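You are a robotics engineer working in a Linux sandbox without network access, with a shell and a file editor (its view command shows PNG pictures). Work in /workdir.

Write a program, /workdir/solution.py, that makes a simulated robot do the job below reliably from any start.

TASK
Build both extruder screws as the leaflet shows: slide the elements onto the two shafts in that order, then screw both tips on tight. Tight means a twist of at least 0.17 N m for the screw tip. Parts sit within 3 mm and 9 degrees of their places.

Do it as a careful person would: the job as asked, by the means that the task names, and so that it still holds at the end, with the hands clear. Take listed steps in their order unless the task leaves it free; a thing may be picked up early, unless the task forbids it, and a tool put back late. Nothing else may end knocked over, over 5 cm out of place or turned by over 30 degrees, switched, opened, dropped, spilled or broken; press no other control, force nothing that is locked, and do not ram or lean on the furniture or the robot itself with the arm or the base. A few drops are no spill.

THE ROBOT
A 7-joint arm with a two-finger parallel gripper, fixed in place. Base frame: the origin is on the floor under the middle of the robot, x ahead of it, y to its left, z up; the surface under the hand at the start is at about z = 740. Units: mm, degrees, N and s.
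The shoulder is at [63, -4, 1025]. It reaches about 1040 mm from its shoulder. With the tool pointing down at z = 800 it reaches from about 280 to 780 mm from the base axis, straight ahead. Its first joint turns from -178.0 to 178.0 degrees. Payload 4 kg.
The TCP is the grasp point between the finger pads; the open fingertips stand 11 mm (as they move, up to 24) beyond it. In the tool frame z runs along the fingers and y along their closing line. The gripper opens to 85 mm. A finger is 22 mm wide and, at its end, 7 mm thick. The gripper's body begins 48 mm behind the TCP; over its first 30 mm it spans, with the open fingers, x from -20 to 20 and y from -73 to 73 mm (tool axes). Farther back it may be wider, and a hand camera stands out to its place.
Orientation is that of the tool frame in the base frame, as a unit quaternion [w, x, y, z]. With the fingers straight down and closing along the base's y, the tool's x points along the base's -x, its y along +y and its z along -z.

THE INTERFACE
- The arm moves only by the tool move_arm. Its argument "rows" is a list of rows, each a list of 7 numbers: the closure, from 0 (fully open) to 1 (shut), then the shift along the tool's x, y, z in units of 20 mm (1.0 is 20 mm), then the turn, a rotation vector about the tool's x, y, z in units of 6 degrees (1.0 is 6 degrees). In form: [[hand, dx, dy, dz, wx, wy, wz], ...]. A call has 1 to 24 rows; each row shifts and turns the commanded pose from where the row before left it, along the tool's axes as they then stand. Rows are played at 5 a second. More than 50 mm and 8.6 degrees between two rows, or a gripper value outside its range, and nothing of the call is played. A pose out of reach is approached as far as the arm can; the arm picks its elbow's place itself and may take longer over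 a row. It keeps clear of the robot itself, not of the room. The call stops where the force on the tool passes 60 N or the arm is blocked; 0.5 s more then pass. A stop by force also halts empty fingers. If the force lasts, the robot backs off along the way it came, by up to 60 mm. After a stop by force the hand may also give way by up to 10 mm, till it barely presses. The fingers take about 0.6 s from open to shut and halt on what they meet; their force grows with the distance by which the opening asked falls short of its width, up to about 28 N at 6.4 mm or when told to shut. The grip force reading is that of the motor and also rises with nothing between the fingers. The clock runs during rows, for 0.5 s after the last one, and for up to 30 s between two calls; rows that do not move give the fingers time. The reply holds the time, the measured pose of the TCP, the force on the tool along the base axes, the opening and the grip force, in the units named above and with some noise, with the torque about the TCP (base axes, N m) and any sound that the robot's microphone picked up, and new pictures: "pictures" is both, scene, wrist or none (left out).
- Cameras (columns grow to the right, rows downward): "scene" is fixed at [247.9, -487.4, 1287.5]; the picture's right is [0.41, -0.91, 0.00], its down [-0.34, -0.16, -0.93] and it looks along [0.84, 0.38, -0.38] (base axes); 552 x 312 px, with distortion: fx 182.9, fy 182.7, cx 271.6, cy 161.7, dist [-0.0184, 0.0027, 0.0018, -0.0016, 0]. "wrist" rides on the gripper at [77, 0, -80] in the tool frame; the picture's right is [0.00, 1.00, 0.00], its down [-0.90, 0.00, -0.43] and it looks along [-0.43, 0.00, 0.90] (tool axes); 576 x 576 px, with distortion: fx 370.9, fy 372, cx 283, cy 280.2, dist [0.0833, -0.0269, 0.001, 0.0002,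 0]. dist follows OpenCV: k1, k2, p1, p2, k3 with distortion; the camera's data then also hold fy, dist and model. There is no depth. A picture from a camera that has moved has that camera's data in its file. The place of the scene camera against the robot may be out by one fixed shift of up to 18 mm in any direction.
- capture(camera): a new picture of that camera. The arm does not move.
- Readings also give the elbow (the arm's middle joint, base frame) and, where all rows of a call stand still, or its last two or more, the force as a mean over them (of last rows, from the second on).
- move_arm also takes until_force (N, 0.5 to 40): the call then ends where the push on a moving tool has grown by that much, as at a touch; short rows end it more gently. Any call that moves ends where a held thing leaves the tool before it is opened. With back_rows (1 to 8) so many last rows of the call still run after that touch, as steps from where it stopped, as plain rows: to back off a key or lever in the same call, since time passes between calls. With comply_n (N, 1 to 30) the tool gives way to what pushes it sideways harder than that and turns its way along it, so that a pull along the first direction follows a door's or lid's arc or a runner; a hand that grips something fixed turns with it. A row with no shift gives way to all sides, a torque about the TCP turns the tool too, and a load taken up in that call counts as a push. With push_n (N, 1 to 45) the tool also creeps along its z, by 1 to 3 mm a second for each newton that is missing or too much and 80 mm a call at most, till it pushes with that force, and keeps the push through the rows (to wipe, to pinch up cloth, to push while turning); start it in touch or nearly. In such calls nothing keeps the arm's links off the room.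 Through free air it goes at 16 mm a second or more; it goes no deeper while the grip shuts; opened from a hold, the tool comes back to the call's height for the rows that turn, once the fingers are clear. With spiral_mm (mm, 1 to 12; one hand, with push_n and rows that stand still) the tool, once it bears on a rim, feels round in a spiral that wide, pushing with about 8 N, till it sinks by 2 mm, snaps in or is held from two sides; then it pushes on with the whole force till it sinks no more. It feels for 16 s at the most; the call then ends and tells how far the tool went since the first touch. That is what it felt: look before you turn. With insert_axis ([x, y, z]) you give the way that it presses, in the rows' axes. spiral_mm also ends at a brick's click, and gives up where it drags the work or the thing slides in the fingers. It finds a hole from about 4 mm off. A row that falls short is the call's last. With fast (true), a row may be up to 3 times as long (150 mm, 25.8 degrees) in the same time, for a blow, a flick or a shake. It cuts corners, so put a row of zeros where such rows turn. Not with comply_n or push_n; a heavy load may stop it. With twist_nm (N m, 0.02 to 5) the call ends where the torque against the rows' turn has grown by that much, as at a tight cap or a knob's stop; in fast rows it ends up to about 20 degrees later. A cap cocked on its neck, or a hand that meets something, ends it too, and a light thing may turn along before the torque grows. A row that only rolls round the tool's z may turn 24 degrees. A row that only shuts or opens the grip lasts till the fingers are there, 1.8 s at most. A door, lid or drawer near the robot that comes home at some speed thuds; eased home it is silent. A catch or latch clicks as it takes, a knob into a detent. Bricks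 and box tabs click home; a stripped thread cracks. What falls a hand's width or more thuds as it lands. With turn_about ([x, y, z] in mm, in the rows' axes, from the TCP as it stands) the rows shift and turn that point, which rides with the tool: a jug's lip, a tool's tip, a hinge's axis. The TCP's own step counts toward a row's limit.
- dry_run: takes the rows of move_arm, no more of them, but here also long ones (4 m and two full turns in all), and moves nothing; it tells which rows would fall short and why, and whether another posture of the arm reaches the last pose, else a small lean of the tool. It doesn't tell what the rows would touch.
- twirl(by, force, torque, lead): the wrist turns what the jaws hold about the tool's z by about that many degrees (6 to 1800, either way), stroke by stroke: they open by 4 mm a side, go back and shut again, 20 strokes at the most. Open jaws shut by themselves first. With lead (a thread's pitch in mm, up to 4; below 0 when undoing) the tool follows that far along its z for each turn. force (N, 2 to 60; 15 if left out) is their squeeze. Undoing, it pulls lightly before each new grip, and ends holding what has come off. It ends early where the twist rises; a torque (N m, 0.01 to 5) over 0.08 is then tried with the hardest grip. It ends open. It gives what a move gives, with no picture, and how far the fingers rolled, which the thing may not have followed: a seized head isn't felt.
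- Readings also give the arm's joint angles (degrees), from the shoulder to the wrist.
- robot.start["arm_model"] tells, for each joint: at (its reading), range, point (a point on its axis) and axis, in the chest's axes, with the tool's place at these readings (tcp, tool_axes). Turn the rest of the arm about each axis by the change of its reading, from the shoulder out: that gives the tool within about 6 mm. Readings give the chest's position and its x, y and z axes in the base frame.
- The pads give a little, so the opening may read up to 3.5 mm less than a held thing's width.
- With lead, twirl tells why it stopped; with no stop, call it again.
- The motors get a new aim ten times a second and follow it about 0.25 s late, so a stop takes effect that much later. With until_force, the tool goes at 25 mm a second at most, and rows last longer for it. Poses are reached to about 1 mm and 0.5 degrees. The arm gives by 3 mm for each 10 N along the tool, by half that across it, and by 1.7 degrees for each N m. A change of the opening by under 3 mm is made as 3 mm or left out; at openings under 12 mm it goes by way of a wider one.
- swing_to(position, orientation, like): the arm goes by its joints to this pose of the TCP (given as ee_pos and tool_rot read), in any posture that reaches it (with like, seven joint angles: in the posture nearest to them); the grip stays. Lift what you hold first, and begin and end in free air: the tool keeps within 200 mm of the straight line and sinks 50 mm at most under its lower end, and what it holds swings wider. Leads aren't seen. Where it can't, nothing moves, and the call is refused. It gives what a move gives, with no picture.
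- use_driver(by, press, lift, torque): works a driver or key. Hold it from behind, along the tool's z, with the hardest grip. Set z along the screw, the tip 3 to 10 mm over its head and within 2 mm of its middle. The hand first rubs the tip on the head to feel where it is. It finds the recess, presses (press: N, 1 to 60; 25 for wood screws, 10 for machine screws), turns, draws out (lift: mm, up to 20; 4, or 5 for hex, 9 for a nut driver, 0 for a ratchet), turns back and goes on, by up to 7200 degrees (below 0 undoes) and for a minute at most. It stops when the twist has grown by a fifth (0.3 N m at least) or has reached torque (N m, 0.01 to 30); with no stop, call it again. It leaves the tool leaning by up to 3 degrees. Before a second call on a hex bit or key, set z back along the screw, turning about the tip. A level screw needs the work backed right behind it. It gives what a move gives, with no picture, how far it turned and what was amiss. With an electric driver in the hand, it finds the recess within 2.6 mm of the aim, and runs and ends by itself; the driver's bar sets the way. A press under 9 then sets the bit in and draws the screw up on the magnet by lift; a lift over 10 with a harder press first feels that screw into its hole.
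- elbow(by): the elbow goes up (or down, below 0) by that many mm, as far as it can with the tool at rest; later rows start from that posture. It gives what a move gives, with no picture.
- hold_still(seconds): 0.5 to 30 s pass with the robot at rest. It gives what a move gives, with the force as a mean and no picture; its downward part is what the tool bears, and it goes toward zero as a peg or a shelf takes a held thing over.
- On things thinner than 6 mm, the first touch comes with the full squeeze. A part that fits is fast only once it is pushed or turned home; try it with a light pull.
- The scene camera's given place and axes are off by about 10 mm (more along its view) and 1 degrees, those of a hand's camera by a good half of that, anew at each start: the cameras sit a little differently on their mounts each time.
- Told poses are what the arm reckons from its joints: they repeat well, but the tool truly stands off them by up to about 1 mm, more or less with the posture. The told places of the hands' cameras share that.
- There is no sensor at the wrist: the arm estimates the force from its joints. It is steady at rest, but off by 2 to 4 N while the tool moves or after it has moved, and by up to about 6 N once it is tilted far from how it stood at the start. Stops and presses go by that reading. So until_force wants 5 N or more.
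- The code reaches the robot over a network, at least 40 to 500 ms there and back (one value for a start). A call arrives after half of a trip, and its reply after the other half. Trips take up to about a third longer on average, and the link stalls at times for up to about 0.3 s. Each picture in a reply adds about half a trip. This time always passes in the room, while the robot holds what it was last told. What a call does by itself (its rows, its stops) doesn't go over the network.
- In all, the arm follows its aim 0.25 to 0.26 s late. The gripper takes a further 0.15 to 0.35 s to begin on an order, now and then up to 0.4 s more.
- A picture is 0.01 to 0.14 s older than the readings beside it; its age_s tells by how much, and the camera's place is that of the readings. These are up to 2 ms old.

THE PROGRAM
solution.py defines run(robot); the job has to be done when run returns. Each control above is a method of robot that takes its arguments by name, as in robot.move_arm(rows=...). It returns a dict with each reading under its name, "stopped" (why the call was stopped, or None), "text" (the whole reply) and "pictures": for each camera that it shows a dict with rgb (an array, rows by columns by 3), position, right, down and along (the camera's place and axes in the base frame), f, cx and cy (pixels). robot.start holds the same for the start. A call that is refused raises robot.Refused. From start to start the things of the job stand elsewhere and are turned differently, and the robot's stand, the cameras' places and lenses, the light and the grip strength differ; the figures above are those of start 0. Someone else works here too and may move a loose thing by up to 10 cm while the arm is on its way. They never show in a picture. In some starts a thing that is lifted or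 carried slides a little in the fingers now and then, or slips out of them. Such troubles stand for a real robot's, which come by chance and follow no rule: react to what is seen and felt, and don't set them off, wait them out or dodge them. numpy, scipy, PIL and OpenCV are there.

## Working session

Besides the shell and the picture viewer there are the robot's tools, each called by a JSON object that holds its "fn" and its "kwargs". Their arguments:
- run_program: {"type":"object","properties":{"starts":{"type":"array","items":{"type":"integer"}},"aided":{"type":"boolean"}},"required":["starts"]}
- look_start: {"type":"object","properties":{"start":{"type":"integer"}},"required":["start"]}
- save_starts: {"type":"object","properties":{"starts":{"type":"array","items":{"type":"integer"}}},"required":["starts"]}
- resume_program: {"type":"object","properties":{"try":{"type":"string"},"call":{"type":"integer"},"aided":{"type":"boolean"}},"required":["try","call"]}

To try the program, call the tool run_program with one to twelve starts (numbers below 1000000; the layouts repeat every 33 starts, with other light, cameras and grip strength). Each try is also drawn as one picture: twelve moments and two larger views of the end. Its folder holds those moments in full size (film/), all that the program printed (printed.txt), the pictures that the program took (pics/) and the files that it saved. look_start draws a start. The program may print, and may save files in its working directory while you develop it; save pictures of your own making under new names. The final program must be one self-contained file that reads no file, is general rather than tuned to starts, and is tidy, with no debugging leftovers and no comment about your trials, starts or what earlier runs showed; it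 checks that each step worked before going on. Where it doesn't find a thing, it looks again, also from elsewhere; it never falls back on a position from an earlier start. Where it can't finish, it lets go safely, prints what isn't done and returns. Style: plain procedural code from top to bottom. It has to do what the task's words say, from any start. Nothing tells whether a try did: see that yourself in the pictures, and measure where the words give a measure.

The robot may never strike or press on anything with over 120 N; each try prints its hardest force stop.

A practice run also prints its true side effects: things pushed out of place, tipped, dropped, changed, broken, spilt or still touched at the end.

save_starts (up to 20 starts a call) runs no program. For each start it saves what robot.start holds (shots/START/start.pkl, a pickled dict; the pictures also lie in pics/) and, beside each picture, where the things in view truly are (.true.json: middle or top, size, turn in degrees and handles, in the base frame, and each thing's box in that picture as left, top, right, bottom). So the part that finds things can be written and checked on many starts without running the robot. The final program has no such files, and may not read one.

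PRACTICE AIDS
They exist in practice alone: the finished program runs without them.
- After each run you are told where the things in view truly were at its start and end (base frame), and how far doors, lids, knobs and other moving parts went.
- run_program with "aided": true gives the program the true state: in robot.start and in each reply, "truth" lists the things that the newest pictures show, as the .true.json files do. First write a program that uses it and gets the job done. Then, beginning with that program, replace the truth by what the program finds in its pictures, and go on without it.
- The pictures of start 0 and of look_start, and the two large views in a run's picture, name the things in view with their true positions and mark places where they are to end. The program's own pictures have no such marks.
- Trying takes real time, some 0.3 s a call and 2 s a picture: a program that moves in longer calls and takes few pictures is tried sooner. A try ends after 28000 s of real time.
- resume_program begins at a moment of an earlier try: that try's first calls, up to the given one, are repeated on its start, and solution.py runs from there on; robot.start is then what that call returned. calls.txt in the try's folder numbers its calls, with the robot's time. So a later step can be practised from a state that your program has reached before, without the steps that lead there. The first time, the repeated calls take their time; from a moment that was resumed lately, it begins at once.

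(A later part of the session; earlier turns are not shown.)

```bash
cd /workdir && cat src/g_*.py src/h_*.py src/i_*.py
```

```text
# ---------------------------------------------------------------- measuring one part

def level_patch(w, view, xy, z, reach):
    """The picture about a point as seen from straight above, as slopes of each colour's logarithm per mm."""
    place, _ = camera_pose(view, w.mount)
    pixel = np.linalg.norm(at_height(xy, z) - place) / view.focal[0]
    step = 0.25 if pixel < 0.6 else 0.4
    grid = level_grid(xy, z, step * round((reach + 24) / step), step)
    rgb = cv2.GaussianBlur(sample(view.rgb, project(view, w.mount, grid)), (0, 0), 0.6 * pixel / step)
    slopes = np.array(np.gradient(np.log(rgb + 15), axis=(0, 1)), np.float32) / step * max(1.0, pixel / 0.5)
    roughness = np.sqrt(np.mean(slopes ** 2, axis=-1).sum(0))
    noise = 0.03 + 1.5 * np.median(roughness)
    return SimpleNamespace(xy=xy, points=grid[..., :2], step=step, size=2 * int(reach / step) + 1, rgb=rgb, slopes=slopes,
                           roughness=roughness / (roughness + noise), noise=noise, camera=place - at_height(xy, z),
                           doubled=np.sum((slopes[0] + 1j * slopes[1]) ** 2, axis=-1))


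def rim_scores(patch, angles, length, rims):
    """For each middle within reach, how clearly edges run along rims given as (radius, depth, weight)."""
    step, total = patch.step, 0.0
    offsets = level_grid((0, 0), 0, step * np.ceil(length / 2 / step + 1), step)[..., :2]
    for angle in angles:
        normal = direction(angle)
        line = np.maximum(1 - np.abs(offsets @ normal) / step, 0) * (np.abs(offsets @ direction(angle + 90)) < length / 2)
        slope = (normal[0] * patch.slopes[0] + normal[1] * patch.slopes[1]).astype(np.float32)
        edge = np.sqrt(np.mean(cv2.filter2D(slope, -1, line / line.sum()) ** 2, axis=-1))
        edge = edge / (edge + patch.noise)
        for radius, depth, weight in rims:
            sunk = depth / (patch.camera[2] + depth)
            for side in (-1, 1):
                offset = side * radius * (1 - sunk) * normal + sunk * patch.camera[:2]
                total = total + weight * window(edge, offset / step, patch.size)
    return total / (2 * len(angles))


def best_middle(patch, scores):
    best = peak(scores)
    return (patch.xy, 0.0) if best is None else (patch.xy + (best[0] - patch.size // 2) * patch.step, best[1])


def body_points_of(kind, axis):
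    """Points whose hull is a part on the bench, about its middle: upright, or lying with its top toward axis."""
    half, around = HEIGHT[kind] / 2, direction(np.arange(0, 360, 15))
    rings = [(12, -half), (12, half - 16), (3, half)] if kind == "tip" else [(13.5, -half), (13.5, half)]
    points = np.vstack([at_height(radius * around, z) for radius, z in rings])
    return points if axis is None else points @ tool_axes(axis, 90).T


def outline_scores(patch, solid, points):
    """For each middle within reach, how well a map of what looks solid fills the outline of the given points."""
    size = len(solid) - patch.size + 1
    outside = np.ones((size, size), np.float32)
    corners = patch.camera[:2] + (points[:, :2] - patch.camera[:2]) * patch.camera[2] / (patch.camera[2] - points[:, 2:])
    blot(outside, corners[:, ::-1] / patch.step + size // 2)
    return cv2.matchTemplate(solid.astype(np.float32), 1 - outside, cv2.TM_CCOEFF_NORMED)


def solid_map(patch, kind):
    """How much each point of a patch looks like a part of that kind rather than like the bench."""
    relative = np.log(patch.rgb + 10) - np.log(np.median(patch.rgb[[0, -1]], axis=(0, 1)) + 10)
    shade = relative.mean(-1)
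    if kind == "conveying":
        return np.minimum(np.abs(shade - cv2.GaussianBlur(shade, (0, 0), 1.0 / patch.step)), 0.03)
    if kind == "kneading":
        return np.clip(shade / np.percentile(shade, 5), 0.55, 0.8)
    return np.clip((relative[..., 2] - relative[..., 0]) * (1 if kind == "reverse" else -1), 0, 0.6)


def measure_lying(w, view, kind, xy, reach):
    """Middle and axis of a part that lies on its side near xy, or None if none shows there."""
    patch = level_patch(w, view, xy, TABLE_Z + RADIUS[kind], reach)
    solid = solid_map(patch, kind)
    axes = np.arange(0.0, 360.0 if kind == "tip" else 180.0, 4.0)
    if kind == "conveying":
        stripes = patch.doubled[np.linalg.norm(patch.points - xy, axis=-1) < 14]
        axes = [np.degrees(np.angle(stripes.sum())) / 2 - FLIGHT_ANGLE]
        upright = np.abs(stripes.sum()) / np.abs(stripes).sum()
    else:
        upright = outline_scores(patch, solid, body_points_of(kind, None) + [0, 0, HEIGHT[kind] / 2 - RADIUS[kind]]).max()
    fits = [(*best_middle(patch, outline_scores(patch, solid, body_points_of(kind, axis))), axis) for axis in axes]
    middle, score, axis = max(fits, key=lambda fit: fit[1])
    return SimpleNamespace(xy=middle, axis=axis, score=score, upright=upright)


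def bore_facing(patch, middle):
    """The direction of the bore's flats (modulo 60 degrees), from the edges round its middle."""
    strength = np.clip(9.5 - np.linalg.norm(patch.points - middle, axis=-1), 0, 1) * np.abs(patch.doubled) ** 0.5
    return np.degrees(np.angle(np.sum(strength * np.exp(3j * np.angle(patch.doubled))))) / 6


def flank_strength(w, view, middle, z, lobes):
    """How clearly the two flanks of an oval top face show if its lobes point that way."""
    around = np.arange(-45.0, 46.0, 3.0)
    radius = 12.4 - 2.1 * np.cos(np.radians(2 * around))
    outward = direction(lobes + np.array([[90.0], [270.0]]) + around)
    shade = np.log(cv2.GaussianBlur(view.rgb.mean(-1), (0, 0), 0.6) + 15)
    inside, outside = (sample(shade, project(view, w.mount, at_height(middle + (radius[:, None] + out) * outward, z)))
                       for out in (-0.7, 0.7))
    edge = np.abs(gaussian_filter1d(inside - outside, 3, mode="nearest"))
    return np.mean(edge / (edge + 0.05))


def measure_part(w, view, kind, xy, foot_z, reach):
    """Middle and turn of an upright part within reach (mm) of xy, or None if none shows there."""
    top_z = foot_z + HEIGHT[kind]
    patch = level_patch(w, view, xy, top_z, reach)
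    if kind == "tip":
        middle, score = best_middle(patch, outline_scores(patch, solid_map(patch, kind), body_points_of(kind, None) - [0, 0, 14]))
        return SimpleNamespace(xy=middle, yaw=0.0, certainty=1.0, score=score) if score > 0.75 else None
    face = window(cv2.filter2D(patch.roughness, -1, disc(9, 10, patch.step)), np.zeros(2), patch.size)
    rims = [(BORE_MOUTH, 0, 0.5), (BORE, 1, 0.3), (BORE, HEIGHT[kind], 0.2)]
    facing = bore_facing(patch, xy)
    for _ in range(2):
        middle, score = best_middle(patch, rim_scores(patch, facing + np.array([0, 60, 120]), 6.5, rims) - face)
        facing = bore_facing(patch, middle)
    if score < 0.1:
        return None
    yaws = facing + np.array([0, 60, 120])
    strengths = np.array([flank_strength(w, view, middle, top_z, yaw + TOP_LOBES.get(kind, 0)) for yaw in yaws])
    return SimpleNamespace(xy=middle, yaw=yaws[np.argmax(strengths)], certainty=np.ptp(np.sort(strengths)[1:]), score=score)
# ---------------------------------------------------------------- choosing how to hold the hand

def box_surface(box, spacing):
    ticks = [np.linspace(low, high, int(np.ceil((high - low) / spacing)) + 1) for low, high in box]
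    points = np.stack(np.meshgrid(*ticks, indexing="ij"), -1).reshape(-1, 3)
    return points[np.any(np.isclose(points[:, :, None], np.array(box, float)), axis=(1, 2))]


def finger_points(opening):
    return np.vstack([box_surface(box, 4 if box[2][1] > 0 else 8) for box in finger_boxes(opening)])


def body_points():
    """The gripper's body, the camera and the wrist, in the tool frame."""
    boxes = [((-21, 21), (-40, 40), (-80, -48)), ((-55, -30), (-20, 20), (-127, -78)),
             ((30, 100), (-20, 20), (-122, -78)), ((30, 82), (-46, 46), (-168, -132))]
    ring = 39 * direction(np.arange(0, 360, 15))
    return np.vstack([box_surface(box, 9) for box in boxes] + [at_height(ring, z) for z in np.arange(-80, -330, -10.0)])


def gap(beside, above):
    """Distance to an upright solid, from the distances beside it and above it."""
    return np.where((beside > 0) & (above > 0), np.hypot(beside, above), np.maximum(beside, above))


def shaft_columns(w, which=(0, 1)):
    shafts = from_frame(w.stand, SHAFTS)
    return [(shafts[i], radius, top) for i in which
            for radius, top in ((17.5, SEAT_Z), (14.5, w.stack_top[i]), (7.0, SHAFT_TOP_Z))]


def clearance(w, points, columns):
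    """Least distance of each set of points from the columns, the plate, the leaflet and the back of the bench."""
    x, y, z = np.moveaxis(points.astype(np.float32), -1, 0)
    u, v = np.moveaxis(np.abs(into_frame(w.stand, points)) - PLATE_HALF, -1, 0)
    least = gap(gap(u, v), z - PLATE_Z)
    if w.leaflet is not None:
        u, v = np.moveaxis(into_frame(w.leaflet, points), -1, 0)
        least = np.minimum(least, gap(np.abs(v) - LEAFLET_HALF, 0.57 * (z - TABLE_Z) - 0.82 * u) - 3)
        least = np.minimum(least, np.minimum(gap(100 - u, z - 890), 180 - u))
    for xy, radius, top in columns:
        least = np.minimum(least, gap(np.hypot(x - xy[0], y - xy[1]) - radius, z - top))
    return least.min(-1)


def reach_cost(place, fingers, least_bend=-30):
    """0 where the arm takes that TCP place and finger direction with ease, inf where it cannot."""
    wrist = place - WRIST_TO_TCP * fingers - SHOULDER
    out, span = np.hypot(wrist[..., 0], wrist[..., 1]), np.linalg.norm(wrist, axis=-1)
    rise = np.arctan2(wrist[..., 2], out)
    upper = rise + np.arccos(np.clip((UPPER_ARM ** 2 + span ** 2 - FOREARM ** 2) / (2 * UPPER_ARM * span), -1, 1))
    fore = rise - np.arccos(np.clip((FOREARM ** 2 + span ** 2 - UPPER_ARM ** 2) / (2 * FOREARM * span), -1, 1))
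    along = np.sum(wrist[..., :2] * fingers[..., :2], -1) / out
    bend = np.degrees(np.arctan2(along * np.sin(fore) - fingers[..., 2] * np.cos(fore),
                                 along * np.cos(fore) + fingers[..., 2] * np.sin(fore)))
    cost = np.maximum(span - 690, 0) / 15 + np.maximum(15 - bend, 0) / 12 + np.maximum(np.degrees(upper) - 78, 0) / 6
    return np.where((span < 728) & (span > 275) & (bend > least_bend) & (bend < 112) & (upper < np.radians(87)), cost, np.inf)


def grasp_offset(heading, tilt, back=0.0):
    """From the foot of a part's axis to the TCP that grasps it, with the fingertips just off the bench."""
    cos, sin = direction(tilt)
    return at_height(-(12 * sin + back) * direction(heading), 2 + 24 * cos + 11 * abs(sin))


def pose_costs(xy, foot_z, headings, tilt, back):
    """TCP places, tool axes and reach costs for a part with its foot at one place, for many headings."""
    axes = np.array([tool_axes(h, tilt) for h in headings])
    places = at_height(xy, foot_z) + grasp_offset(headings, tilt, back)
    high = np.array([tool_axes(h, travel_tilt(tilt))[:, 2] for h in headings])
    cost = reach_cost(places, axes[:, :, 2]) + np.maximum(reach_cost(at_height(places, LEAN_Z), axes[:, :, 2]),
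                                                          reach_cost(at_height(places, TRAVEL_Z), high, 3))
    return places, axes, cost + ((headings - azimuth(xy)) / 75) ** 4 / 3


def tightness(room, ample):
    return np.where(room > 0.5, 12 * (np.maximum(ample - room, 0) / ample) ** 2, np.inf)


def clear_grasps(w, part, headings, tilt, back, width):
    """Those of the grasps at the given headings that are clear of everything and within reach, with their costs."""
    places, axes, cost = pose_costs(part.xy, TABLE_Z, headings, tilt, back)
    ok = np.isfinite(cost) & (np.abs(headings - azimuth(part.xy)) < 140)
    if not ok.any():
        return []
    columns = shaft_columns(w) + [(p.xy, RADIUS[p.kind] + (1 if p.axis is None else 5), TABLE_Z + 29)
                                  for p in w.parts if p is not part and np.linalg.norm(p.xy - part.xy) < 180]
    rooms = [clearance(w, places[ok, None] + points @ axes[ok].transpose(0, 2, 1), columns)
             for points in (finger_points(width + 13), body_points())]
    costs = cost[ok] + tightness(rooms[0], 9) + tightness(rooms[1] - 2, 14) + TILTS.get(tilt, 0)
    return [SimpleNamespace(kind=part.kind, heading=heading, tilt=tilt, release_tilt=tilt, back=back, width=width,
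                            opening=width + 13, cost=cost, room=min(a, b), direct=False)
            for heading, cost, a, b in zip(headings[ok], costs, *rooms) if np.isfinite(cost)]


def all_round(xy):
    return azimuth(xy) + np.arange(-135.0, 136.0, 5.0)


def upright_grasps(w, part, tables):
    """Grasps for a standing part. One is direct if the part can go from it to the shaft without being set down."""
    options = [option for tilt in TILTS for back in {0.0, 4.0 * (tilt > 20) - 4.0 * (tilt < 0)}
               for option in clear_grasps(w, part, all_round(part.xy), tilt, back, 2 * RADIUS[part.kind])]
    for option in options:
        if part.kind == "tip":
            onward = IMPOSSIBLE if option.tilt else 0.0
        elif option.tilt not in tables:
            onward = IMPOSSIBLE
        elif part.yaw is None:
            onward = tables[option.tilt].costs.min()
        else:
            onward = threading_plan(w, tables[option.tilt], part.kind, part.yaw - option.heading)[0]
        option.direct = onward < DETOUR
        option.cost += min(onward, DETOUR) + abs(option.back) / 4
    return options


def lying_grasps(w, part):
    """Grasps for a part on its side. The good ones let it be stood up by swinging the fingers before they open."""
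    options = []
    for quarter, toward_top in enumerate((1, 0, -1, 0)):
        heading = azimuth(part.xy) + wrap(part.axis + 90 * quarter - azimuth(part.xy))
        width = 2 * RADIUS[part.kind] if toward_top else HEIGHT[part.kind]
        back = 6.0 * toward_top * (part.kind == "tip")
        for tilt in TILTS:
            way = toward_top if part.kind == "tip" else abs(toward_top) * np.sign(11 - tilt)
            swing_by = np.clip(tilt + 90 * way, -40, 62) - tilt
            for option in clear_grasps(w, part, np.array([heading]), tilt, back, width):
                option.release_tilt += swing_by * (abs(swing_by) > 60)
                option.cost += (90 - abs(swing_by)) / 5 if abs(swing_by) > 60 else DETOUR
                options.append(option)
    return options


def threading_table(w, shaft, tilt):
    """For each heading: the cost of lowering an element along a shaft, and how low its foot can be taken."""
    xy, seat = from_frame(w.stand, SHAFTS[shaft]), w.stack_top[shaft]
    headings = azimuth(xy) + np.arange(-120.0, 121.0, 5.0)
    columns = shaft_columns(w, [1 - shaft]) + shaft_columns(w, [shaft])[2:]
    hand = np.vstack([finger_points(42.0)[::3], body_points()])
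    depths, costs = np.unique(np.maximum(seat, [836.0, 850.0, 862.0, 878.0, 898.0])), []
    for depth in depths:
        places, axes, cost = pose_costs(xy, depth, headings, tilt, 2.0)
        room = clearance(w, places[:, None] + hand @ axes.transpose(0, 2, 1), columns)
        costs.append(maximum_filter1d(np.minimum(cost + tightness(room - 3, 8), IMPOSSIBLE), 3) + (depth - depths[0]) / 8)
    return SimpleNamespace(headings=headings, costs=np.min(costs, axis=0), depths=depths[np.argmin(costs, axis=0)])


def threading_plan(w, table, kind, turn):
    """Cost, heading and lowest foot height for an element whose lobes are turned that far from the hand's heading."""
    period = 60 if kind == "mixing" else 180
    headings = w.stand[2] + 90 - wrap(turn, period) + period * np.arange(-6, 7)
    costs = np.interp(headings, table.headings, table.costs, left=IMPOSSIBLE, right=IMPOSSIBLE)
    heading = headings[np.argmin(costs)]
    return costs.min(), heading, table.depths[np.argmin(np.abs(table.headings - heading))]


def choose_grasp(w, part, tables):
    options = upright_grasps(w, part, tables) if part.axis is None else lying_grasps(w, part)
    return min(options, key=lambda option: option.cost, default=None)


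# ---------------------------------------------------------------- looking round

def update_map(w, view):
    """Enters what a view shows into the list of loose parts."""
    found, is_bare = spot_parts(w, view)
    w.parts = [part for part in w.parts if not is_bare(part.xy)]
    for new in found:
        known = next((part for part in w.parts if np.linalg.norm(part.xy - new.xy) < 22), None)
        if known is None:
            w.parts.append(new)
        elif new.doubt < 1.25 * known.doubt:
            known.kind, known.xy, known.doubt = new.kind, new.xy, new.doubt


def find_stand(w, first_view):
    """Looks for the stand until it is seen whole from above, and returns that view."""
    guess, _ = spot_plate(w, first_view)
    targets = [SHOULDER[:2] + 560 * direction(angle) for angle in (0, 35, 70, -35, -70)]
    while guess is not None or targets:
        for _ in range(3):
            view = look_from_above(w, targets.pop(0) if guess is None else guess[:2], by_joints=True)
            guess, whole = spot_plate(w, view)
            if whole:
                w.stand = guess
                if fit_stand(w, [view], 12) >= 3:
                    return view
            if guess is None:
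                break
        guess = None
    raise Trouble("the stand with the shafts was not found")


def survey(w, first_view):
    """Measures the stand and the camera's seat, and finds the leaflet and the parts."""
    views = [find_stand(w, first_view)]
    for uv in [(-140, 0), (-140, 260), (130, 260), (130, 0), (130, -260), (-140, -260)]:
        views.append(look_from_above(w, from_frame(w.stand, uv)))
    for turn, tilt, above_axis in [(-80, 25, 10), (-40, 0, 15), (0, 10, -5), (40, 0, 15), (80, 25, 10)]:
        views.append(look_along(w, at_height(w.stand, PLATE_Z), w.stand[2] + turn, tilt, above_axis))
    if min([fit_stand(w, views, reach) for reach in (12, 4, 3)][1:]) < 12:
        raise Trouble("the stand could not be measured")
    w.shafts, w.leaflet = from_frame(w.stand, SHAFTS), find_leaflet(w, views)
    for view in views:
        update_map(w, view)


def search_places(w):
    """Places from which the whole bench can be seen."""
    return [SHOULDER[:2] + out * direction(angle) for out, apart in ((400, 36), (700, 20))
            for angle in azimuth(w.stand) + np.arange(-(72 // apart), 72 // apart + 1) * apart]


def look_at_shafts(w):
    """A slanted view of both shafts, always from the same place."""
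    side = 55 if azimuth(w.stand) < w.stand[2] else -55
    return look_along(w, at_height(w.stand, 880), azimuth(w.stand) + side, 35, 12)
```

```bash
cd /workdir && cat src/j_*.py src/k_*.py; cat dev/tail_log.py dev/mk.sh dev/ed.py dev/ld.py dev/ds.py
```

```text
# ---------------------------------------------------------------- picking and placing

def is_held(w, grasp):
    return abs(w.reading["width"] + 0.5 - grasp.width) < 3


def tcp_for_foot(grasp, xy, foot_z, heading):
    return at_height(xy, foot_z) + grasp_offset(heading, grasp.tilt, grasp.back)


def held_foot(w, grasp):
    """Where the foot of the held part is."""
    return np.array(w.reading["ee_pos"]) - grasp_offset(w.heading, grasp.tilt, grasp.back)


def choose_part(w, kind, tables):
    """The part of a kind that is easiest to take, and the grasp for it. Searches the bench if none is known."""
    places = search_places(w)
    while True:
        choices = [(part, choose_grasp(w, part, tables)) for part in w.parts if part.kind == kind]
        choices = [(part, grasp) for part, grasp in choices if grasp is not None]
        if choices:
            return min(choices, key=lambda choice: choice[1].cost + choice[0].doubt / 2)
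        if not places:
            raise Trouble(f"no {kind} part was found within reach")
        places.sort(key=lambda place: np.linalg.norm(place - w.place[:2]))
        update_map(w, look_from_above(w, places.pop(0)))


def note_sighting(part, seen):
    """Takes over a new measurement, but keeps the lobes of an earlier one that showed them more clearly."""
    same_flats = part.yaw is not None and abs(wrap(seen.yaw - part.yaw, 60)) < 12
    if same_flats and part.certainty > seen.certainty:
        part.xy, part.yaw = seen.xy, part.yaw + wrap(seen.yaw - part.yaw, 60)
    else:
        part.xy, part.yaw, part.certainty = seen.xy, seen.yaw, seen.certainty


def hover(w, grasp, xy):
    above = at_height(tcp_for_foot(grasp, xy, TABLE_Z, grasp.heading), TRAVEL_Z)
    return travel(w, above, grasp.heading, travel_tilt(grasp.tilt))


def pick(w, part, grasp, tables):
    """Takes a part off the bench. Returns the grasp that holds it, or None if the part wasn't taken."""
    kind = part.kind
    rise(w)
    set_opening(w, grasp.opening)
    hover(w, grasp, part.xy)
    view = take_view(w)
    update_map(w, view)
    if not any(p is part for p in w.parts) or part.kind != kind:
        return None
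    seen = measure_part(w, view, kind, part.xy, TABLE_Z, 7)
    if seen is not None:
        note_sighting(part, seen)
    grasp = choose_grasp(w, part, tables)
    if grasp is None:
        return None
    set_opening(w, grasp.opening)
    if not (hover(w, grasp, part.xy) and descend(w, tcp_for_foot(grasp, part.xy, TABLE_Z + 45, grasp.heading), grasp.tilt)):
        return None
    seen = measure_part(w, take_view(w), kind, part.xy, TABLE_Z, 6)
    if seen is None:
        part.doubt += 5
        return None
    note_sighting(part, seen)
    approach = [[*tcp_for_foot(grasp, part.xy, z, grasp.heading), grasp.heading, grasp.tilt] for z in (TABLE_Z + 34, TABLE_Z)]
    if not follow(w, np.array([[*w.place, w.heading, w.tilt]] + approach), 5, 1, until_force=8):
        return None
    set_opening(w, 0)
    if not is_held(w, grasp):
        set_opening(w, grasp.opening)
        return None
    w.parts = [p for p in w.parts if p is not part]
    grasp.turn, grasp.certainty = part.yaw - grasp.heading, part.certainty
    rise(w)
    return grasp


def set_aside(w, grasp):
    """Stands the held part on an open piece of the bench, where it can be taken in any way."""
    spots = np.array([SHOULDER[:2] + out * direction(azimuth(w.stand) + angle)
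                      for out in range(400, 581, 20) for angle in range(-40, 41, 2)])
    others = np.array([part.xy for part in w.parts] + [SHOULDER[:2]])
    free = np.linalg.norm(spots[:, None] - others, axis=-1).min(1)
    off_stand = np.linalg.norm(spots[:, None] - from_frame(w.stand, SHAFTS), axis=-1).min(1)
    score = np.minimum(free, 90) + np.minimum(off_stand, 170) - np.linalg.norm(spots - w.place[:2], axis=1) / 20
    for spot in spots[np.argsort(-score)[:40]]:
        part = new_part(grasp.kind, spot, 5.0)
        options = clear_grasps(w, part, all_round(spot), grasp.release_tilt, grasp.back, grasp.width)
        if options:
            release = min(options, key=lambda option: option.cost)
            if not (hover(w, release, spot) and descend(w, tcp_for_foot(release, spot, TABLE_Z + 40, w.heading), release.tilt)):
                return
            if lower(w, release, spot, TABLE_Z - 1, 3) < TABLE_Z + 12:
                set_opening(w, release.opening)
                w.parts.append(part)
                return
    raise Trouble("no free place was found to set a part down")


def measure_in_hand(w, grasp):
    """Corrects the grasp by where the held part is seen to be."""
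    foot = held_foot(w, grasp)
    seen = measure_part(w, take_view(w), grasp.kind, foot[:2], foot[2], 6)
    if seen is not None:
        part = SimpleNamespace(yaw=grasp.turn + w.heading, certainty=grasp.certainty)
        note_sighting(part, seen)
        grasp.back += (part.xy - foot[:2]) @ direction(w.heading)
        grasp.turn, grasp.certainty = part.yaw - w.heading, part.certainty


# ---------------------------------------------------------------- the elements

def lower(w, grasp, xy, foot_z, step):
    """Lowers the held part until its foot is at that height or something bears it. Returns the height reached."""
    goal = tcp_for_foot(grasp, xy, foot_z, w.heading)
    path = [w.place, at_height(goal, max(w.place[2] - 2, goal[2])), goal]
    follow(w, np.array([[*place, w.heading, w.tilt] for place in path]), step, 0, until_force=8)
    return held_foot(w, grasp)[2]


def find_stub(w, grasp, shaft_xy, heading, goal_z):
    """Feels round for the place where the held part sinks over the shaft's end. Returns it, or None."""
    for offset in [(0, 0), (2.5, 0), (-2.5, 0), (0, 2.5), (0, -2.5), (5, 0), (-5, 0)]:
        xy = from_frame(np.array([*shaft_xy, heading]), offset)
        above = tcp_for_foot(grasp, xy, SHAFT_TOP_Z + 7, heading)
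        if not (is_held(w, grasp) and move(w, above, heading, step=20, settle=1)):
            return None
        if lower(w, grasp, xy, goal_z, 2) < SHAFT_TOP_Z - 3.5:
            return xy
        move(w, w.place + [0, 0, 7])
    return None


def thread_element(w, grasp, shaft, table):
    """Slides the held element down a shaft and lets go of it. Tells whether it went on."""
    seat = w.stack_top[shaft]
    measure_in_hand(w, grasp)
    _, heading, depth = threading_plan(w, table, grasp.kind, grasp.turn)
    travel(w, at_height(tcp_for_foot(grasp, w.shafts[shaft], 0, heading), TRAVEL_Z), heading, grasp.tilt)
    if find_stub(w, grasp, w.shafts[shaft], heading, HEX_TOP_Z - 16) is None:
        return False
    for twist in (0, 8, -8, 16, -16, 24, -24):
        foot = held_foot(w, grasp)
        if foot[2] < HEX_TOP_Z - 9 or not is_held(w, grasp):
            break
        move(w, tcp_for_foot(grasp, foot, foot[2] + 1, heading + twist), heading + twist)
        lower(w, grasp, foot[:2], HEX_TOP_Z - 22, 2)
    foot = held_foot(w, grasp)
    if foot[2] > HEX_TOP_Z - 9 or not is_held(w, grasp):
        return False
    lower(w, grasp, foot[:2], max(depth, seat + 6), 5)
    w.shafts[shaft] = (w.shafts[shaft] + held_foot(w, grasp)[:2]) / 2
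    if depth <= seat:
        lower(w, grasp, foot[:2], seat - 8, 2)
    set_opening(w, grasp.opening)
    return True


# ---------------------------------------------------------------- the tips

def holds_against_pull(w):
    """Whether the gripped tip stays put under a light pull."""
    start, before = w.place, w.robot.hold_still(seconds=0.5)["ft_force"][2]
    move(w, start + [0, 0, 6], step=3)
    pull = before - w.reading["ft_force"][2]
    move(w, start, step=3)
    return pull > 4


def regrip_tip(w, grasp, xy, heading):
    """Lets go of the tip, turns the hand back to that heading and centres it."""
    roll(w, grasp.opening, heading)
    move(w, tcp_for_foot(grasp, xy, HEX_TOP_Z + 0.5, heading), heading, 0.0)


def screw_tip(w, grasp, shaft):
    """Sets the held tip on a shaft and screws it tight. Tells whether it went on."""
    ahead = azimuth(w.shafts[shaft])
    measure_in_hand(w, grasp)
    travel(w, at_height(tcp_for_foot(grasp, w.shafts[shaft], 0, ahead + 80), TRAVEL_Z), ahead + 80, 0.0)
    xy = find_stub(w, grasp, w.shafts[shaft], ahead + 80, HEX_TOP_Z - 4)
    if xy is None:
        return False
    move(w, tcp_for_foot(grasp, xy, held_foot(w, grasp)[2] - 2.5, ahead - 80), ahead - 80)
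    if not holds_against_pull(w):
        return False
    xy, grasp.back = w.shafts[shaft], 0.0
    for _ in range(8):
        regrip_tip(w, grasp, xy, ahead + 120)
        roll(w, 0, ahead - 120)
    for limit in [{}] + [{"twist_nm": TIGHT}] * 5:
        regrip_tip(w, grasp, xy, ahead + 50)
        set_opening(w, 0)
        if not move(w, w.place, ahead - 50, **limit):
            break
    else:
        print(f"The twist on the tip of shaft {shaft + 1} could not be confirmed.")
    set_opening(w, grasp.opening)
    return True


# ---------------------------------------------------------------- the job

def fit_part(w, kind, shaft):
    """Gets one part of that kind onto a shaft."""
    tables = {} if kind == "tip" else {tilt: threading_table(w, shaft, tilt) for tilt in TILTS if 20 < tilt <= 35}
    for _ in range(12):
        grasp = pick(w, *choose_part(w, kind, tables), tables)
        if grasp is None:
            continue
        if grasp.direct and is_held(w, grasp):
            done = screw_tip(w, grasp, shaft) if kind == "tip" else thread_element(w, grasp, shaft, tables[grasp.tilt])
            if done:
                w.stack_top[shaft] += HEIGHT[kind]
                look_at_shafts(w)
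                return
        if is_held(w, grasp):
            set_aside(w, grasp)
        else:
            update_map(w, look_from_above(w, w.place))
    raise Trouble(f"the {kind} part would not go onto its shaft")


def run(robot):
    first_view = make_view(robot.start["pictures"]["wrist"], robot.start)
    w = SimpleNamespace(robot=robot, reading=robot.start, closure=0.0, mount=np.zeros(6), stand=None, leaflet=None,
                        camera_in_tool=(first_view.place - first_view.tcp) @ first_view.tool,
                        shafts=None, stack_top=[SEAT_Z, SEAT_Z], parts=[])
    adopt_measured_pose(w)
    steps = [(kind, shaft) for kind in ORDER + ["tip"] for shaft in (0, 1)]
    try:
        survey(w, first_view)
        set_opening(w, 42)
        look_at_shafts(w)
        while steps:
            fit_part(w, *steps[0])
            steps.pop(0)
        print("Both screws are built and their tips are tight.")
    except (Trouble, robot.Refused) as trouble:
        print(f"Stopped: {trouble}. Not done: " + ", ".join(f"{kind} on shaft {shaft + 1}" for kind, shaft in steps))
    rise(w)


import pickle,sys,time
LOG=[]; T0=time.time()
KIND={'conveying element':'conveying','kneading block':'kneading','reverse element':'reverse','mixing element':'mixing','screw tip':'tip'}
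def _tag(skip=('g','follow','move','take_view','<module>','run','_run','_tag','wrapped')):
    f=sys._getframe(1); tag=[]
    while f and len(tag)<3:
        if f.f_code.co_name not in skip: tag.append(f.f_code.co_name)
        f=f.f_back
    return tag
class Spy:
    def __init__(s,robot): s.r=robot; s.start=robot.start; s.Refused=robot.Refused; s.truth=robot.start.get('truth'); s.n=0
    def __getattr__(s,name):
        f=getattr(s.r,name)
        def g(**kw):
            r=f(**kw); s.n+=1
            if r.get('truth') is not None: s.truth=r['truth']
            if name!='capture':
                ex=[l for l in r['text'].split('\n') if l.split(':')[0] not in ('time','ee_pos','tool_rot','ft_force','ft_torque','width','gripper_force','joint angles','elbow','chest position','chest axes',"joints allow a turn about the tool's z of",'mean force')]
                R=measured_axes(r)
                TR.write('%d %s %s t%s r%.1f %s h%.0f t%.0f F%s Tz%s w%s g%s j%s %s %s %s\n'%(s.n,'' if name=='move_arm' else name,'<'.join(_tag()[:2]),r.get('time'),time.time()-T0,r.get('ee_pos'),np.degrees(np.arctan2(R[0,1],-R[1,1])),np.degrees(np.arctan2(R[2,0],-R[2,2])),r.get('ft_force'),r.get('ft_torque')[2],r.get('width'),r.get('gripper_force'),np.round(r.get('joint angles',[0])).astype(int).tolist(),{k:v for k,v in kw.items() if k not in('rows','position','orientation','like')} or '',r.get('stopped') or '',(ex or '') if name!='elbow' else ''))
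                if {'screw_tip','tighten'}&set(_tag()) and s.truth: TR.write('      tip %s\n'%[(t['yaw'],t['centre'][2]) for t in s.truth if t['name']=='screw tip' and np.linalg.norm(np.array(t['centre'])-r['ee_pos'])<45])
                pass; TR.flush()
            return r
        return g
_take_view=take_view
def take_view(w):
    v=_take_view(w); d=dict(vars(v)); d['rgb']=None
    d.update(tag=_tag(),truth=w.robot.truth,n=w.robot.n,mount=np.array(w.mount),stand=w.stand,leaflet=w.leaflet,stack_top=list(w.stack_top),joints=w.reading['joint angles'],heading=w.heading,tilt=w.tilt,calls=[])
    near=[(KIND[t['name']],t['centre'],t['yaw'],t['tilt']) for t in w.robot.truth or [] if t['name'] in KIND and np.linalg.norm(np.array(t['centre'])-v.tcp)<45]
    TR.write('%d VIEW %d %s %s\n'%(w.robot.n,len(LOG),'<'.join(d['tag'][:2]),near or ''))
    LOG.append(d); v.index=len(LOG)-1; v.truth=w.robot.truth; return v
def spy_on(name,show=lambda a,r:''):
    f=globals()[name]
    def wrapped(*a,**k):
        r=f(*a,**k); TR.write('   # %s %s\n'%(name,show(a,r))); return r
    globals()[name]=wrapped
def _g(o): return o and 'h%.0f t%.0f back%.1f cost%.1f room%.1f direct%d'%(o.heading,o.tilt,o.back,o.cost,o.room,o.direct)
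spy_on('choose_part',lambda a,r:'%s %s doubt%.1f %s'%(a[1],np.round(r[0].xy),r[0].doubt,_g(r[1])))
spy_on('pick',lambda a,r:_g(r))
spy_on('survey',lambda a,r:'%s %s %s'%(np.round(a[0].stand,1),np.round(a[0].mount,2),sorted(p.kind[0] for p in a[0].parts)))
spy_on('fit_part',lambda a,r:'%s %s DONE'%a[1:])
_run=run
def run(robot):
    global TR
    TR=open('trace.txt','w'); t0=time.time()
    try: _run(Spy(robot))
    finally:
        TR.write('cpu %.0f real %.0f\n'%(time.process_time(),time.time()-t0)); TR.close(); pickle.dump(LOG,open('log.pkl','wb'))
_measure_part=measure_part
def measure_part(w,view,kind,xy,foot_z,reach):
    r=_measure_part(w,view,kind,xy,foot_z,reach)
    LOG[view.index]['calls'].append((kind,np.array(xy),foot_z,reach))
    T=[t for t in view.truth or [] if t['name'] in KIND and np.linalg.norm(t['centre'][:2]-xy)<18 and abs(t['foot_top_z'][0]-foot_z)<20]
    TR.write('   # measure %s %s z%.1f -> %s  TRUE %s\n'%(kind,np.round(xy,1),foot_z,r and '%s yaw%.1f c%.2f s%.2f'%(np.round(r.xy,1),r.yaw,r.certainty,r.score),[(KIND[t['name']],t['centre'],t['yaw'],t['tilt']) for t in T]))
    return r
spy_on('thread_element',lambda a,r:'%s seat%.0f foot%s shafts%s'%(r,a[0].stack_top[a[2]],np.round(held_foot(a[0],a[1]),1),np.round(a[0].shafts[a[2]],1)))
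#!/bin/bash
cd /workdir; cat src/[a-z]_*.py dev/tail_log.py "$@" > solution.py; python3 -m py_compile solution.py && python3 -m pyflakes solution.py 2>/dev/null | head
def sub(f,a,b,n=1):
    f='/workdir/src/'+f; s=open(f).read(); assert a in s,(f,a); open(f,'w').write(s.replace(a,b) if n==0 else s.replace(a,b,n))
def cut(f,a,b,new):
    f='/workdir/src/'+f; s=open(f).read(); i=s.index(a); j=len(s) if b is None else s.index(b,i); open(f,'w').write(s[:i]+new+s[j:])
import pickle,glob,sys,json,os
sys.path.insert(0,'/workdir/dev'); from mont import mont
import numpy as np
np.set_printoptions(suppress=True,linewidth=200)
def source(): return ''.join(open(f).read() for f in sorted(glob.glob('/workdir/src/[a-z]_*.py')))
exec(source())
def load(run,only=None):
    files=sorted(glob.glob(f'{run}/pics/*_wrist.png'),key=lambda f:int(os.path.basename(f).split('_')[0]))[1:]
    if os.path.exists(f'{run}/log.pkl'):
        L=pickle.load(open(f'{run}/log.pkl','rb')); out=[]
        files=files[-len(L):] if len(files)>len(L) else files
        for i,(d,f) in enumerate(zip(L,files)):
            v=SimpleNamespace(**d); v.file=f; v.index=i
            if only is None or only(v): v.rgb=cv2.imread(f)[...,::-1].astype(np.float32); out.append(v)
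        return out
    s=int(run.split('start')[1]); d=pickle.load(open(f'/workdir/shots/{s}/start.pkl','rb')); v0=make_view(d['pictures']['wrist'],d)
    out=[]
    for f in files:
        j=json.load(open(f[:-3]+'json')); j['rgb']=cv2.imread(f)[...,::-1]
        v=make_view(j,d); v.tool=v.axes@v0.axes.T@v0.tool; v.tcp=v.place-v.tool@((v0.place-v0.tcp)@v0.tool); v.truth=None; out.append(v)
    return out
def bgr(a,g=1): return (255*np.clip(a[...,::-1]/255,0,1)**g).astype(np.uint8).copy()
from ld import *
KIND={'conveying element':'conveying','kneading block':'kneading','reverse element':'reverse','mixing element':'mixing','screw tip':'tip'}
def views(run,keep):
    L=pickle.load(open(run+'/log.pkl','rb'))
    files=sorted(glob.glob(f'{run}/pics/*_wrist.png'),key=lambda f:int(os.path.basename(f).split('_')[0]))[1:]
    assert len(files)==len(L),(run,len(files),len(L))
    for i,(d,f) in enumerate(zip(L,files)):
        v=SimpleNamespace(**d); v.index=i; v.file=f; v.run=run
        if keep(v): v.rgb=cv2.imread(f)[...,::-1].astype(np.float32); v.w=SimpleNamespace(mount=L[-1]['mount'] if i<12 else v.mount,stand=v.stand,leaflet=v.leaflet,stack_top=v.stack_top); yield v
def cases(runs):
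    for run in runs:
        for v in views(run,lambda v:v.calls or (v.tag[0] in('thread_element','screw_tip') and v.tcp[2]>985)):
            if v.calls:
                kind,xy,z,reach=v.calls[0][:4]; phase='hand' if z>800 else 'hover' if v.tcp[2]>950 else 'near'
            else: xy=v.tcp[:2]; z=v.tcp[2]-27; phase='shaft'; kind=None
            T=[t for t in v.truth or [] if t['name'] in KIND and np.linalg.norm(t['centre'][:2]-xy)<18 and abs(t['foot_top_z'][0]-z)<20]
            if T:
                t=T[0]; yield SimpleNamespace(v=v,kind=KIND[t['name']],phase=phase,guess=xy if phase!='shaft' else np.array(t['centre'][:2]),z=z,xy=np.array(t['centre'][:2]),yaw=t['yaw'],tz=t['foot_top_z'][0],tilt=t['tilt'])
RUNS=['runs/018_start10']+sorted(glob.glob('runs/022_*'))
```

```bash
cd /workdir && ls runs | tail -30; f=runs/026_start6/trace.txt; grep -n "# \|find_stub" $f | tail -90 | cut -c1-230
```

```text
017_start32
017_start4
017_start9
018_start10
019_start10
020_start10
021_start10
022_start15
022_start17
022_start23
022_start28
023_start10
024_start15
025_start15
026_start0
026_start1
026_start2
026_start25
026_start28
026_start3
026_start4
026_start5
026_start6
026_start7
026_start8
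026_start9
027_start0
027_start10
027_start17
027_start23
273:207  lower<find_stub t432.4 r455.9 [634.6, 0.6, 935.9] h-43 t35 F[-4.5, 0.7, 2.9] Tz0.23 w28.5 g38.8 j[50, 40, 56, 99, -11, 32, -43] {'until_force': 8}  
277:   # thread_element True seat862 foot[639.9  -3.4 861.3] shafts[639.7  -4.2]
282:   # fit_part mixing 0 DONE
283:   # choose_part mixing [ 815. -138.] doubt1.7 h-30 t35 back0.0 cost0.0 room19.3 direct1
287:   # measure mixing [ 814.4 -136.3] z740.0 -> [ 814.5 -136.6] yaw81.9 c0.06 s0.43  TRUE [('mixing', [814.0, -138.0, 748.0], 142.0, 0)]
292:   # measure mixing [ 814.5 -136.6] z740.0 -> [ 813.4 -136.4] yaw80.7 c0.03 s0.40  TRUE [('mixing', [814.0, -138.0, 748.0], 142.0, 0)]
296:   # pick h-35 t35 back0.0 cost0.1 room19.9 direct1
298:   # measure mixing [ 812.9 -136.7] z963.7 -> [ 814.2 -136.2] yaw21.7 c0.04 s0.38  TRUE [('mixing', [815.0, -137.0, 971.0], 142.0, 0)]
300:227  find_stub<thread_element t467.9 r487.1 [632.4, -99.5, 968.5] h33 t35 F[-1.1, 0.1, 0.7] Tz-0.11 w29.1 g39.3 j[-50, 35, -39, 93, -11, 37, 61]   
301:228  lower<find_stub t471.9 r490.0 [633.5, -99.5, 935.4] h33 t35 F[-0.8, 0.0, 1.1] Tz0.01 w29.1 g38.3 j[-50, 38, -39, 96, -10, 32, 62] {'until_force': 8}  
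305:   # thread_element True seat862 foot[639.6 -95.7 862.5] shafts[639.6 -95.5]
309:   # fit_part mixing 1 DONE
310:   # choose_part kneading [ 659. -188.] doubt1.4 h28 t35 back0.0 cost0.1 room10.8 direct1
313:   # measure kneading [ 658.7 -188.8] z740.0 -> [ 658.  -189.2] yaw70.7 c0.30 s0.38  TRUE [('kneading', [658.0, -190.0, 750.0], -106.0, 0)]
317:   # measure kneading [ 658.  -189.2] z740.0 -> [ 657.6 -189.7] yaw73.1 c0.21 s0.34  TRUE [('kneading', [658.0, -190.0, 750.0], -106.0, 0)]
321:   # pick h37 t35 back0.0 cost0.3 room13.2 direct1
323:   # measure kneading [ 657.6 -188.6] z963.9 -> [ 656.9 -188.4] yaw73.4 c0.32 s0.35  TRUE [('kneading', [657.0, -188.0, 973.0], -106.0, 0)]
325:245  find_stub<thread_element t497.9 r514.3 [635.4, -9.9, 968.5] h54 t35 F[-2.6, 0.1, 1.6] Tz-0.24 w28.8 g38.9 j[-44, 40, -44, 87, -7, 46, 69]   
326:246  lower<find_stub t501.9 r517.6 [636.0, -9.9, 936.4] h54 t35 F[-4.0, -3.5, 2.4] Tz-0.17 w28.8 g38.7 j[-43, 42, -43, 90, -6, 42, 71] {'until_force': 8}  
330:   # thread_element True seat878 foot[639.9  -4.7 878.6] shafts[640.   -4.5]
334:   # fit_part kneading 0 DONE
335:   # choose_part kneading [562. -94.] doubt1.5 h24 t28 back0.0 cost1.9 room8.2 direct1
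338:   # measure kneading [561.4 -95. ] z740.0 -> [560.4 -95.2] yaw94.1 c0.22 s0.37  TRUE [('kneading', [560.0, -96.0, 750.0], 93.0, 0)]
342:   # measure kneading [560.4 -95.2] z740.0 -> [560.  -95.7] yaw93.0 c0.26 s0.41  TRUE [('kneading', [560.0, -96.0, 750.0], 93.0, 0)]
346:   # pick h29 t28 back0.0 cost1.6 room8.1 direct1
348:   # measure kneading [559.5 -95.7] z963.5 -> [559.8 -95.3] yaw92.1 c0.19 s0.24  TRUE [('kneading', [560.0, -95.0, 973.0], 93.0, 0)]
350:263  find_stub<thread_element t524.5 r539.4 [634.3, -98.1, 970.4] h27 t28 F[0.3, -1.3, -0.4] Tz-0.13 w29.1 g38.5 j[-40, 32, -30, 90, -6, 41, 47]   
351:264  lower<find_stub t528.6 r542.5 [634.2, -98.2, 935.8] h27 t28 F[-0.7, 0.2, 1.2] Tz-0.08 w29.1 g38.4 j[-39, 34, -30, 93, -5, 36, 48] {'until_force': 8}  
355:   # thread_element True seat878 foot[639.6 -95.7 877.7] shafts[639.6 -95.4]
359:   # fit_part kneading 1 DONE
360:   # choose_part conveying [ 564. -165.] doubt1.3 h32 t35 back0.0 cost0.5 room10.7 direct1
364:   # measure conveying [ 563.6 -165.1] z740.0 -> [ 563.5 -165.6] yaw94.1 c0.48 s0.52  TRUE [('conveying', [564.0, -166.0, 753.0], -86.0, 0)]
368:   # measure conveying [ 563.5 -165.6] z740.0 -> [ 563.4 -165.7] yaw93.9 c0.26 s0.40  TRUE [('conveying', [564.0, -166.0, 753.0], -86.0, 0)]
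372:   # pick h32 t35 back0.0 cost0.6 room10.9 direct1
374:   # measure conveying [ 562.3 -165.7] z963.8 -> [ 561.6 -165.7] yaw94.1 c0.14 s0.38  TRUE [('conveying', [562.0, -166.0, 977.0], -86.0, 0)]
376:282  find_stub<thread_element t554.6 r566.5 [634.0, -8.0, 968.5] h28 t35 F[-0.2, -0.4, 0.2] Tz-0.05 w29.1 g38.6 j[-21, 25, -12, 102, -34, 30, 65]   
377:283  lower<find_stub t558.6 r569.8 [634.6, -7.7, 936.4] h28 t35 F[-2.9, -2.1, 2.5] Tz-0.05 w29.1 g38.6 j[-23, 28, -15, 104, -36, 24, 69] {'until_force': 8}  
381:   # thread_element True seat898 foot[641.2  -4.5 897. ] shafts[640.1  -4.6]
385:   # fit_part conveying 0 DONE
386:   # choose_part conveying [594. 254.] doubt1.4 h-50 t35 back0.0 cost1.3 room6.4 direct1
389:   # measure conveying [593.1 254.3] z740.0 -> [593.1 254.6] yaw4.2 c0.44 s0.56  TRUE [('conveying', [593.0, 254.0, 753.0], 4.0, 0)]
394:   # measure conveying [593.1 254.6] z740.0 -> [592.5 254.9] yaw4.8 c0.38 s0.47  TRUE [('conveying', [593.0, 254.0, 753.0], 4.0, 0)]
398:   # pick h-39 t35 back0.0 cost0.3 room86.6 direct1
400:   # measure conveying [592.4 255.7] z963.5 -> [593.  256.3] yaw4.5 c0.24 s0.33  TRUE [('conveying', [593.0, 255.0, 976.0], 5.0, 0)]
402:301  find_stub<thread_element t591.0 r598.4 [634.5, -101.6, 968.8] h46 t35 F[-0.7, 0.3, 0.5] Tz-0.29 w28.5 g39.2 j[-62, 56, -75, 84, 31, 52, 42]   
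403:302  lower<find_stub t595.0 r601.4 [634.5, -100.9, 936.4] h46 t35 F[0.0, -0.7, 1.2] Tz0.03 w28.5 g38.9 j[-62, 57, -72, 86, 32, 49, 41] {'until_force': 8}  
407:   # thread_element True seat898 foot[639.1 -96.  898.8] shafts[639.4 -95.8]
412:   # fit_part conveying 1 DONE
413:   # choose_part tip [638. 137.] doubt1.5 h13 t0 back0.0 cost0.0 room45.1 direct1
417:   # measure tip [639.1 135.8] z740.0 -> [638.2 135.6] yaw0.0 c1.00 s0.96  TRUE [('tip', [638.0, 135.0, 754.0], 157.0, 0)]
421:   # measure tip [638.2 135.6] z740.0 -> [637.2 135.8] yaw0.0 c1.00 s0.98  TRUE [('tip', [638.0, 135.0, 754.0], 157.0, 0)]
425:   # pick h13 t0 back0.0 cost0.0 room43.7 direct1
427:   # measure tip [637.5 135.8] z967.5 -> [637.  136.2] yaw0.0 c1.00 s0.93  TRUE [('tip', [638.0, 136.0, 981.0], 157.0, 0)]
430:321  find_stub<screw_tip t622.7 r628.7 [639.5, -3.7, 967.4] h80 t0 F[-0.2, 0.7, 0.3] Tz-0.02 w23.7 g37.9 j[7, 41, 15, 62, -10, 78, 87]   
432:322  lower<find_stub t624.8 r630.5 [640.8, -5.0, 959.8] h80 t-0 F[-2.0, -0.8, 2.1] Tz0.03 w23.7 g39.2 j[6, 41, 15, 63, -10, 77, 87] {'until_force': 8} stopped in row 7: the force on the tool changed by as much as was asked; th
434:323  find_stub<screw_tip t625.5 r631.4 [640.8, -4.3, 967.2] h80 t0 F[-0.3, -0.1, 0.3] Tz-0.11 w23.7 g39.3 j[6, 41, 15, 62, -10, 78, 87]   
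436:324  find_stub<screw_tip t626.5 r632.5 [640.5, -1.2, 966.5] h79 t0 F[-0.8, -1.8, 1.3] Tz0.05 w23.7 g38.6 j[7, 41, 15, 62, -10, 78, 86]   
438:325  lower<find_stub t628.6 r634.9 [641.3, -1.3, 961.2] h80 t0 F[-0.8, -0.4, 1.2] Tz0.14 w23.7 g38.5 j[7, 41, 14, 63, -10, 77, 86] {'until_force': 8} stopped in row 8: the force on the tool changed by as much as was asked; the
440:326  find_stub<screw_tip t629.4 r635.8 [640.4, -1.3, 968.3] h80 t0 F[0.4, -1.2, -0.2] Tz-0.12 w23.7 g38.8 j[7, 41, 14, 62, -10, 78, 86]   
442:327  find_stub<screw_tip t630.4 r636.9 [639.5, -6.0, 967.2] h80 t0 F[0.8, -0.3, 0.6] Tz-0.06 w23.7 g38.6 j[6, 40, 14, 63, -10, 78, 87]   
444:328  lower<find_stub t632.5 r639.3 [639.9, -6.6, 961.3] h79 t0 F[-0.8, 0.2, 0.6] Tz-0.12 w23.7 g39.2 j[6, 41, 14, 64, -10, 76, 86] {'until_force': 8} stopped in row 8: the force on the tool changed by as much as was asked; the
446:329  find_stub<screw_tip t633.3 r640.2 [639.1, -7.6, 968.0] h79 t0 F[0.9, 0.5, 0.2] Tz-0.1 w23.7 g38.6 j[6, 41, 14, 62, -10, 78, 86]   
448:330  find_stub<screw_tip t634.3 r641.2 [637.6, -4.1, 966.7] h80 t0 F[-0.5, 0.5, -0.2] Tz-0.12 w23.7 g39.0 j[6, 40, 14, 63, -10, 78, 86]   
450:331  lower<find_stub t636.2 r643.4 [637.1, -4.1, 961.2] h79 t0 F[-0.2, -0.1, 2.1] Tz0.07 w23.7 g38.9 j[6, 40, 14, 64, -9, 76, 86] {'until_force': 8} stopped in row 7: the force on the tool changed by as much as was asked; the 
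452:332  find_stub<screw_tip t637.0 r644.2 [637.6, -4.2, 968.2] h79 t0 F[-1.5, -0.6, 1.5] Tz-0.14 w23.7 g38.7 j[6, 40, 14, 63, -9, 78, 86]   
454:333  find_stub<screw_tip t637.9 r645.3 [642.6, -4.2, 966.8] h80 t0 F[0.2, -0.3, -0.6] Tz-0.08 w23.7 g39.0 j[6, 41, 14, 62, -10, 78, 86]   
456:334  lower<find_stub t639.9 r647.6 [643.2, -4.2, 961.2] h80 t0 F[-1.4, -1.5, 1.4] Tz0.03 w23.7 g39.0 j[6, 41, 14, 62, -9, 78, 86] {'until_force': 8} stopped in row 7: the force on the tool changed by as much as was asked; the 
458:335  find_stub<screw_tip t640.6 r648.6 [643.3, -4.4, 968.3] h80 t0 F[-0.1, -0.7, -1.0] Tz-0.1 w23.7 g39.1 j[6, 41, 14, 61, -9, 79, 86]   
460:336  find_stub<screw_tip t641.6 r649.7 [641.0, 0.8, 967.2] h80 t0 F[-0.7, -0.6, -0.2] Tz-0.1 w23.7 g39.0 j[6, 41, 13, 62, -9, 78, 86]   
462:337  lower<find_stub t643.6 r652.0 [641.3, 0.8, 961.2] h79 t0 F[-1.1, 0.1, 3.2] Tz0.02 w23.7 g38.9 j[6, 41, 13, 63, -9, 76, 85] {'until_force': 8} stopped in row 7: the force on the tool changed by as much as was asked; the co
464:338  find_stub<screw_tip t644.4 r653.0 [640.9, 0.4, 967.9] h79 t0 F[-0.8, -0.2, -0.2] Tz-0.05 w23.7 g38.9 j[6, 41, 13, 62, -9, 78, 85]   
466:339  find_stub<screw_tip t645.4 r654.2 [638.2, -9.7, 966.7] h80 t-0 F[-0.3, 0.9, 0.6] Tz-0.02 w23.7 g39.0 j[5, 40, 13, 63, -9, 78, 86]   
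468:340  lower<find_stub t647.4 r656.5 [640.7, -8.8, 961.0] h80 t0 F[-1.4, -0.1, 1.5] Tz0.02 w23.7 g38.8 j[5, 41, 13, 63, -9, 77, 87] {'until_force': 8} stopped in row 7: the force on the tool changed by as much as was asked; the 
470:341  find_stub<screw_tip t648.2 r657.4 [639.9, -9.0, 967.3] h80 t0 F[-0.7, -0.4, -0.3] Tz-0.03 w23.7 g38.6 j[5, 41, 13, 62, -9, 78, 86]   
477:   # choose_part tip [ 592. -231.] doubt1.7 h-23 t0 back0.0 cost0.0 room41.6 direct1
481:   # measure tip [ 593.3 -231.6] z740.0 -> [ 592.3 -231.1] yaw0.0 c1.00 s0.96  TRUE [('tip', [592.0, -232.0, 754.0], -20.0, 0)]
485:   # measure tip [ 592.3 -231.1] z740.0 -> [ 591.5 -231.3] yaw0.0 c1.00 s0.98  TRUE [('tip', [592.0, -232.0, 754.0], -20.0, 0)]
489:   # pick h-23 t0 back0.0 cost0.0 room42.1 direct1
491:   # measure tip [ 590.7 -231.3] z965.9 -> [ 590.4 -230.9] yaw0.0 c1.00 s0.94  TRUE [('tip', [592.0, -232.0, 980.0], -20.0, 0)]
494:358  find_stub<screw_tip t678.6 r691.0 [640.1, -4.6, 968.1] h79 t-0 F[-0.4, -1.4, -0.2] Tz0.1 w24.0 g39.0 j[6, 41, 13, 62, -8, 78, 85]   
496:359  lower<find_stub t681.3 r694.1 [639.9, -5.6, 955.1] h79 t-0 F[-3.1, -1.9, 2.2] Tz0.05 w24.0 g38.8 j[6, 41, 13, 64, -8, 76, 86] {'until_force': 8} stopped in row 10: the force on the tool changed by as much as was asked; th
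576:   # fit_part tip 0 DONE
577:   # choose_part tip [508. 105.] doubt2.0 h13 t0 back0.0 cost0.0 room68.4 direct1
580:   # measure tip [510.7 105.9] z740.0 -> [509.7 105.7] yaw0.0 c1.00 s0.96  TRUE [('tip', [509.0, 105.0, 754.0], 156.0, 0)]
584:   # measure tip [509.7 105.7] z740.0 -> [508.8 105.3] yaw0.0 c1.00 s0.98  TRUE [('tip', [509.0, 105.0, 754.0], 156.0, 0)]
588:   # pick h13 t0 back0.0 cost0.0 room66.9 direct1
590:   # measure tip [508.6 105.3] z967.1 -> [506.3 105.3] yaw0.0 c1.00 s0.90  TRUE [('tip', [508.0, 105.0, 981.0], 155.0, 0)]
593:411  find_stub<screw_tip t818.7 r884.2 [640.4, -93.4, 966.7] h71 t0 F[-0.9, 0.0, 0.4] Tz-0.04 w23.7 g38.7 j[-12, 42, -5, 60, 4, 78, 78]   
595:412  lower<find_stub t821.4 r887.9 [640.3, -94.4, 955.1] h71 t0 F[0.3, -0.5, 2.0] Tz0.12 w23.7 g39.0 j[-12, 42, -5, 61, 4, 77, 78] {'until_force': 8} stopped in row 11: the force on the tool changed by as much as was asked; th
675:   # fit_part tip 1 DONE
```

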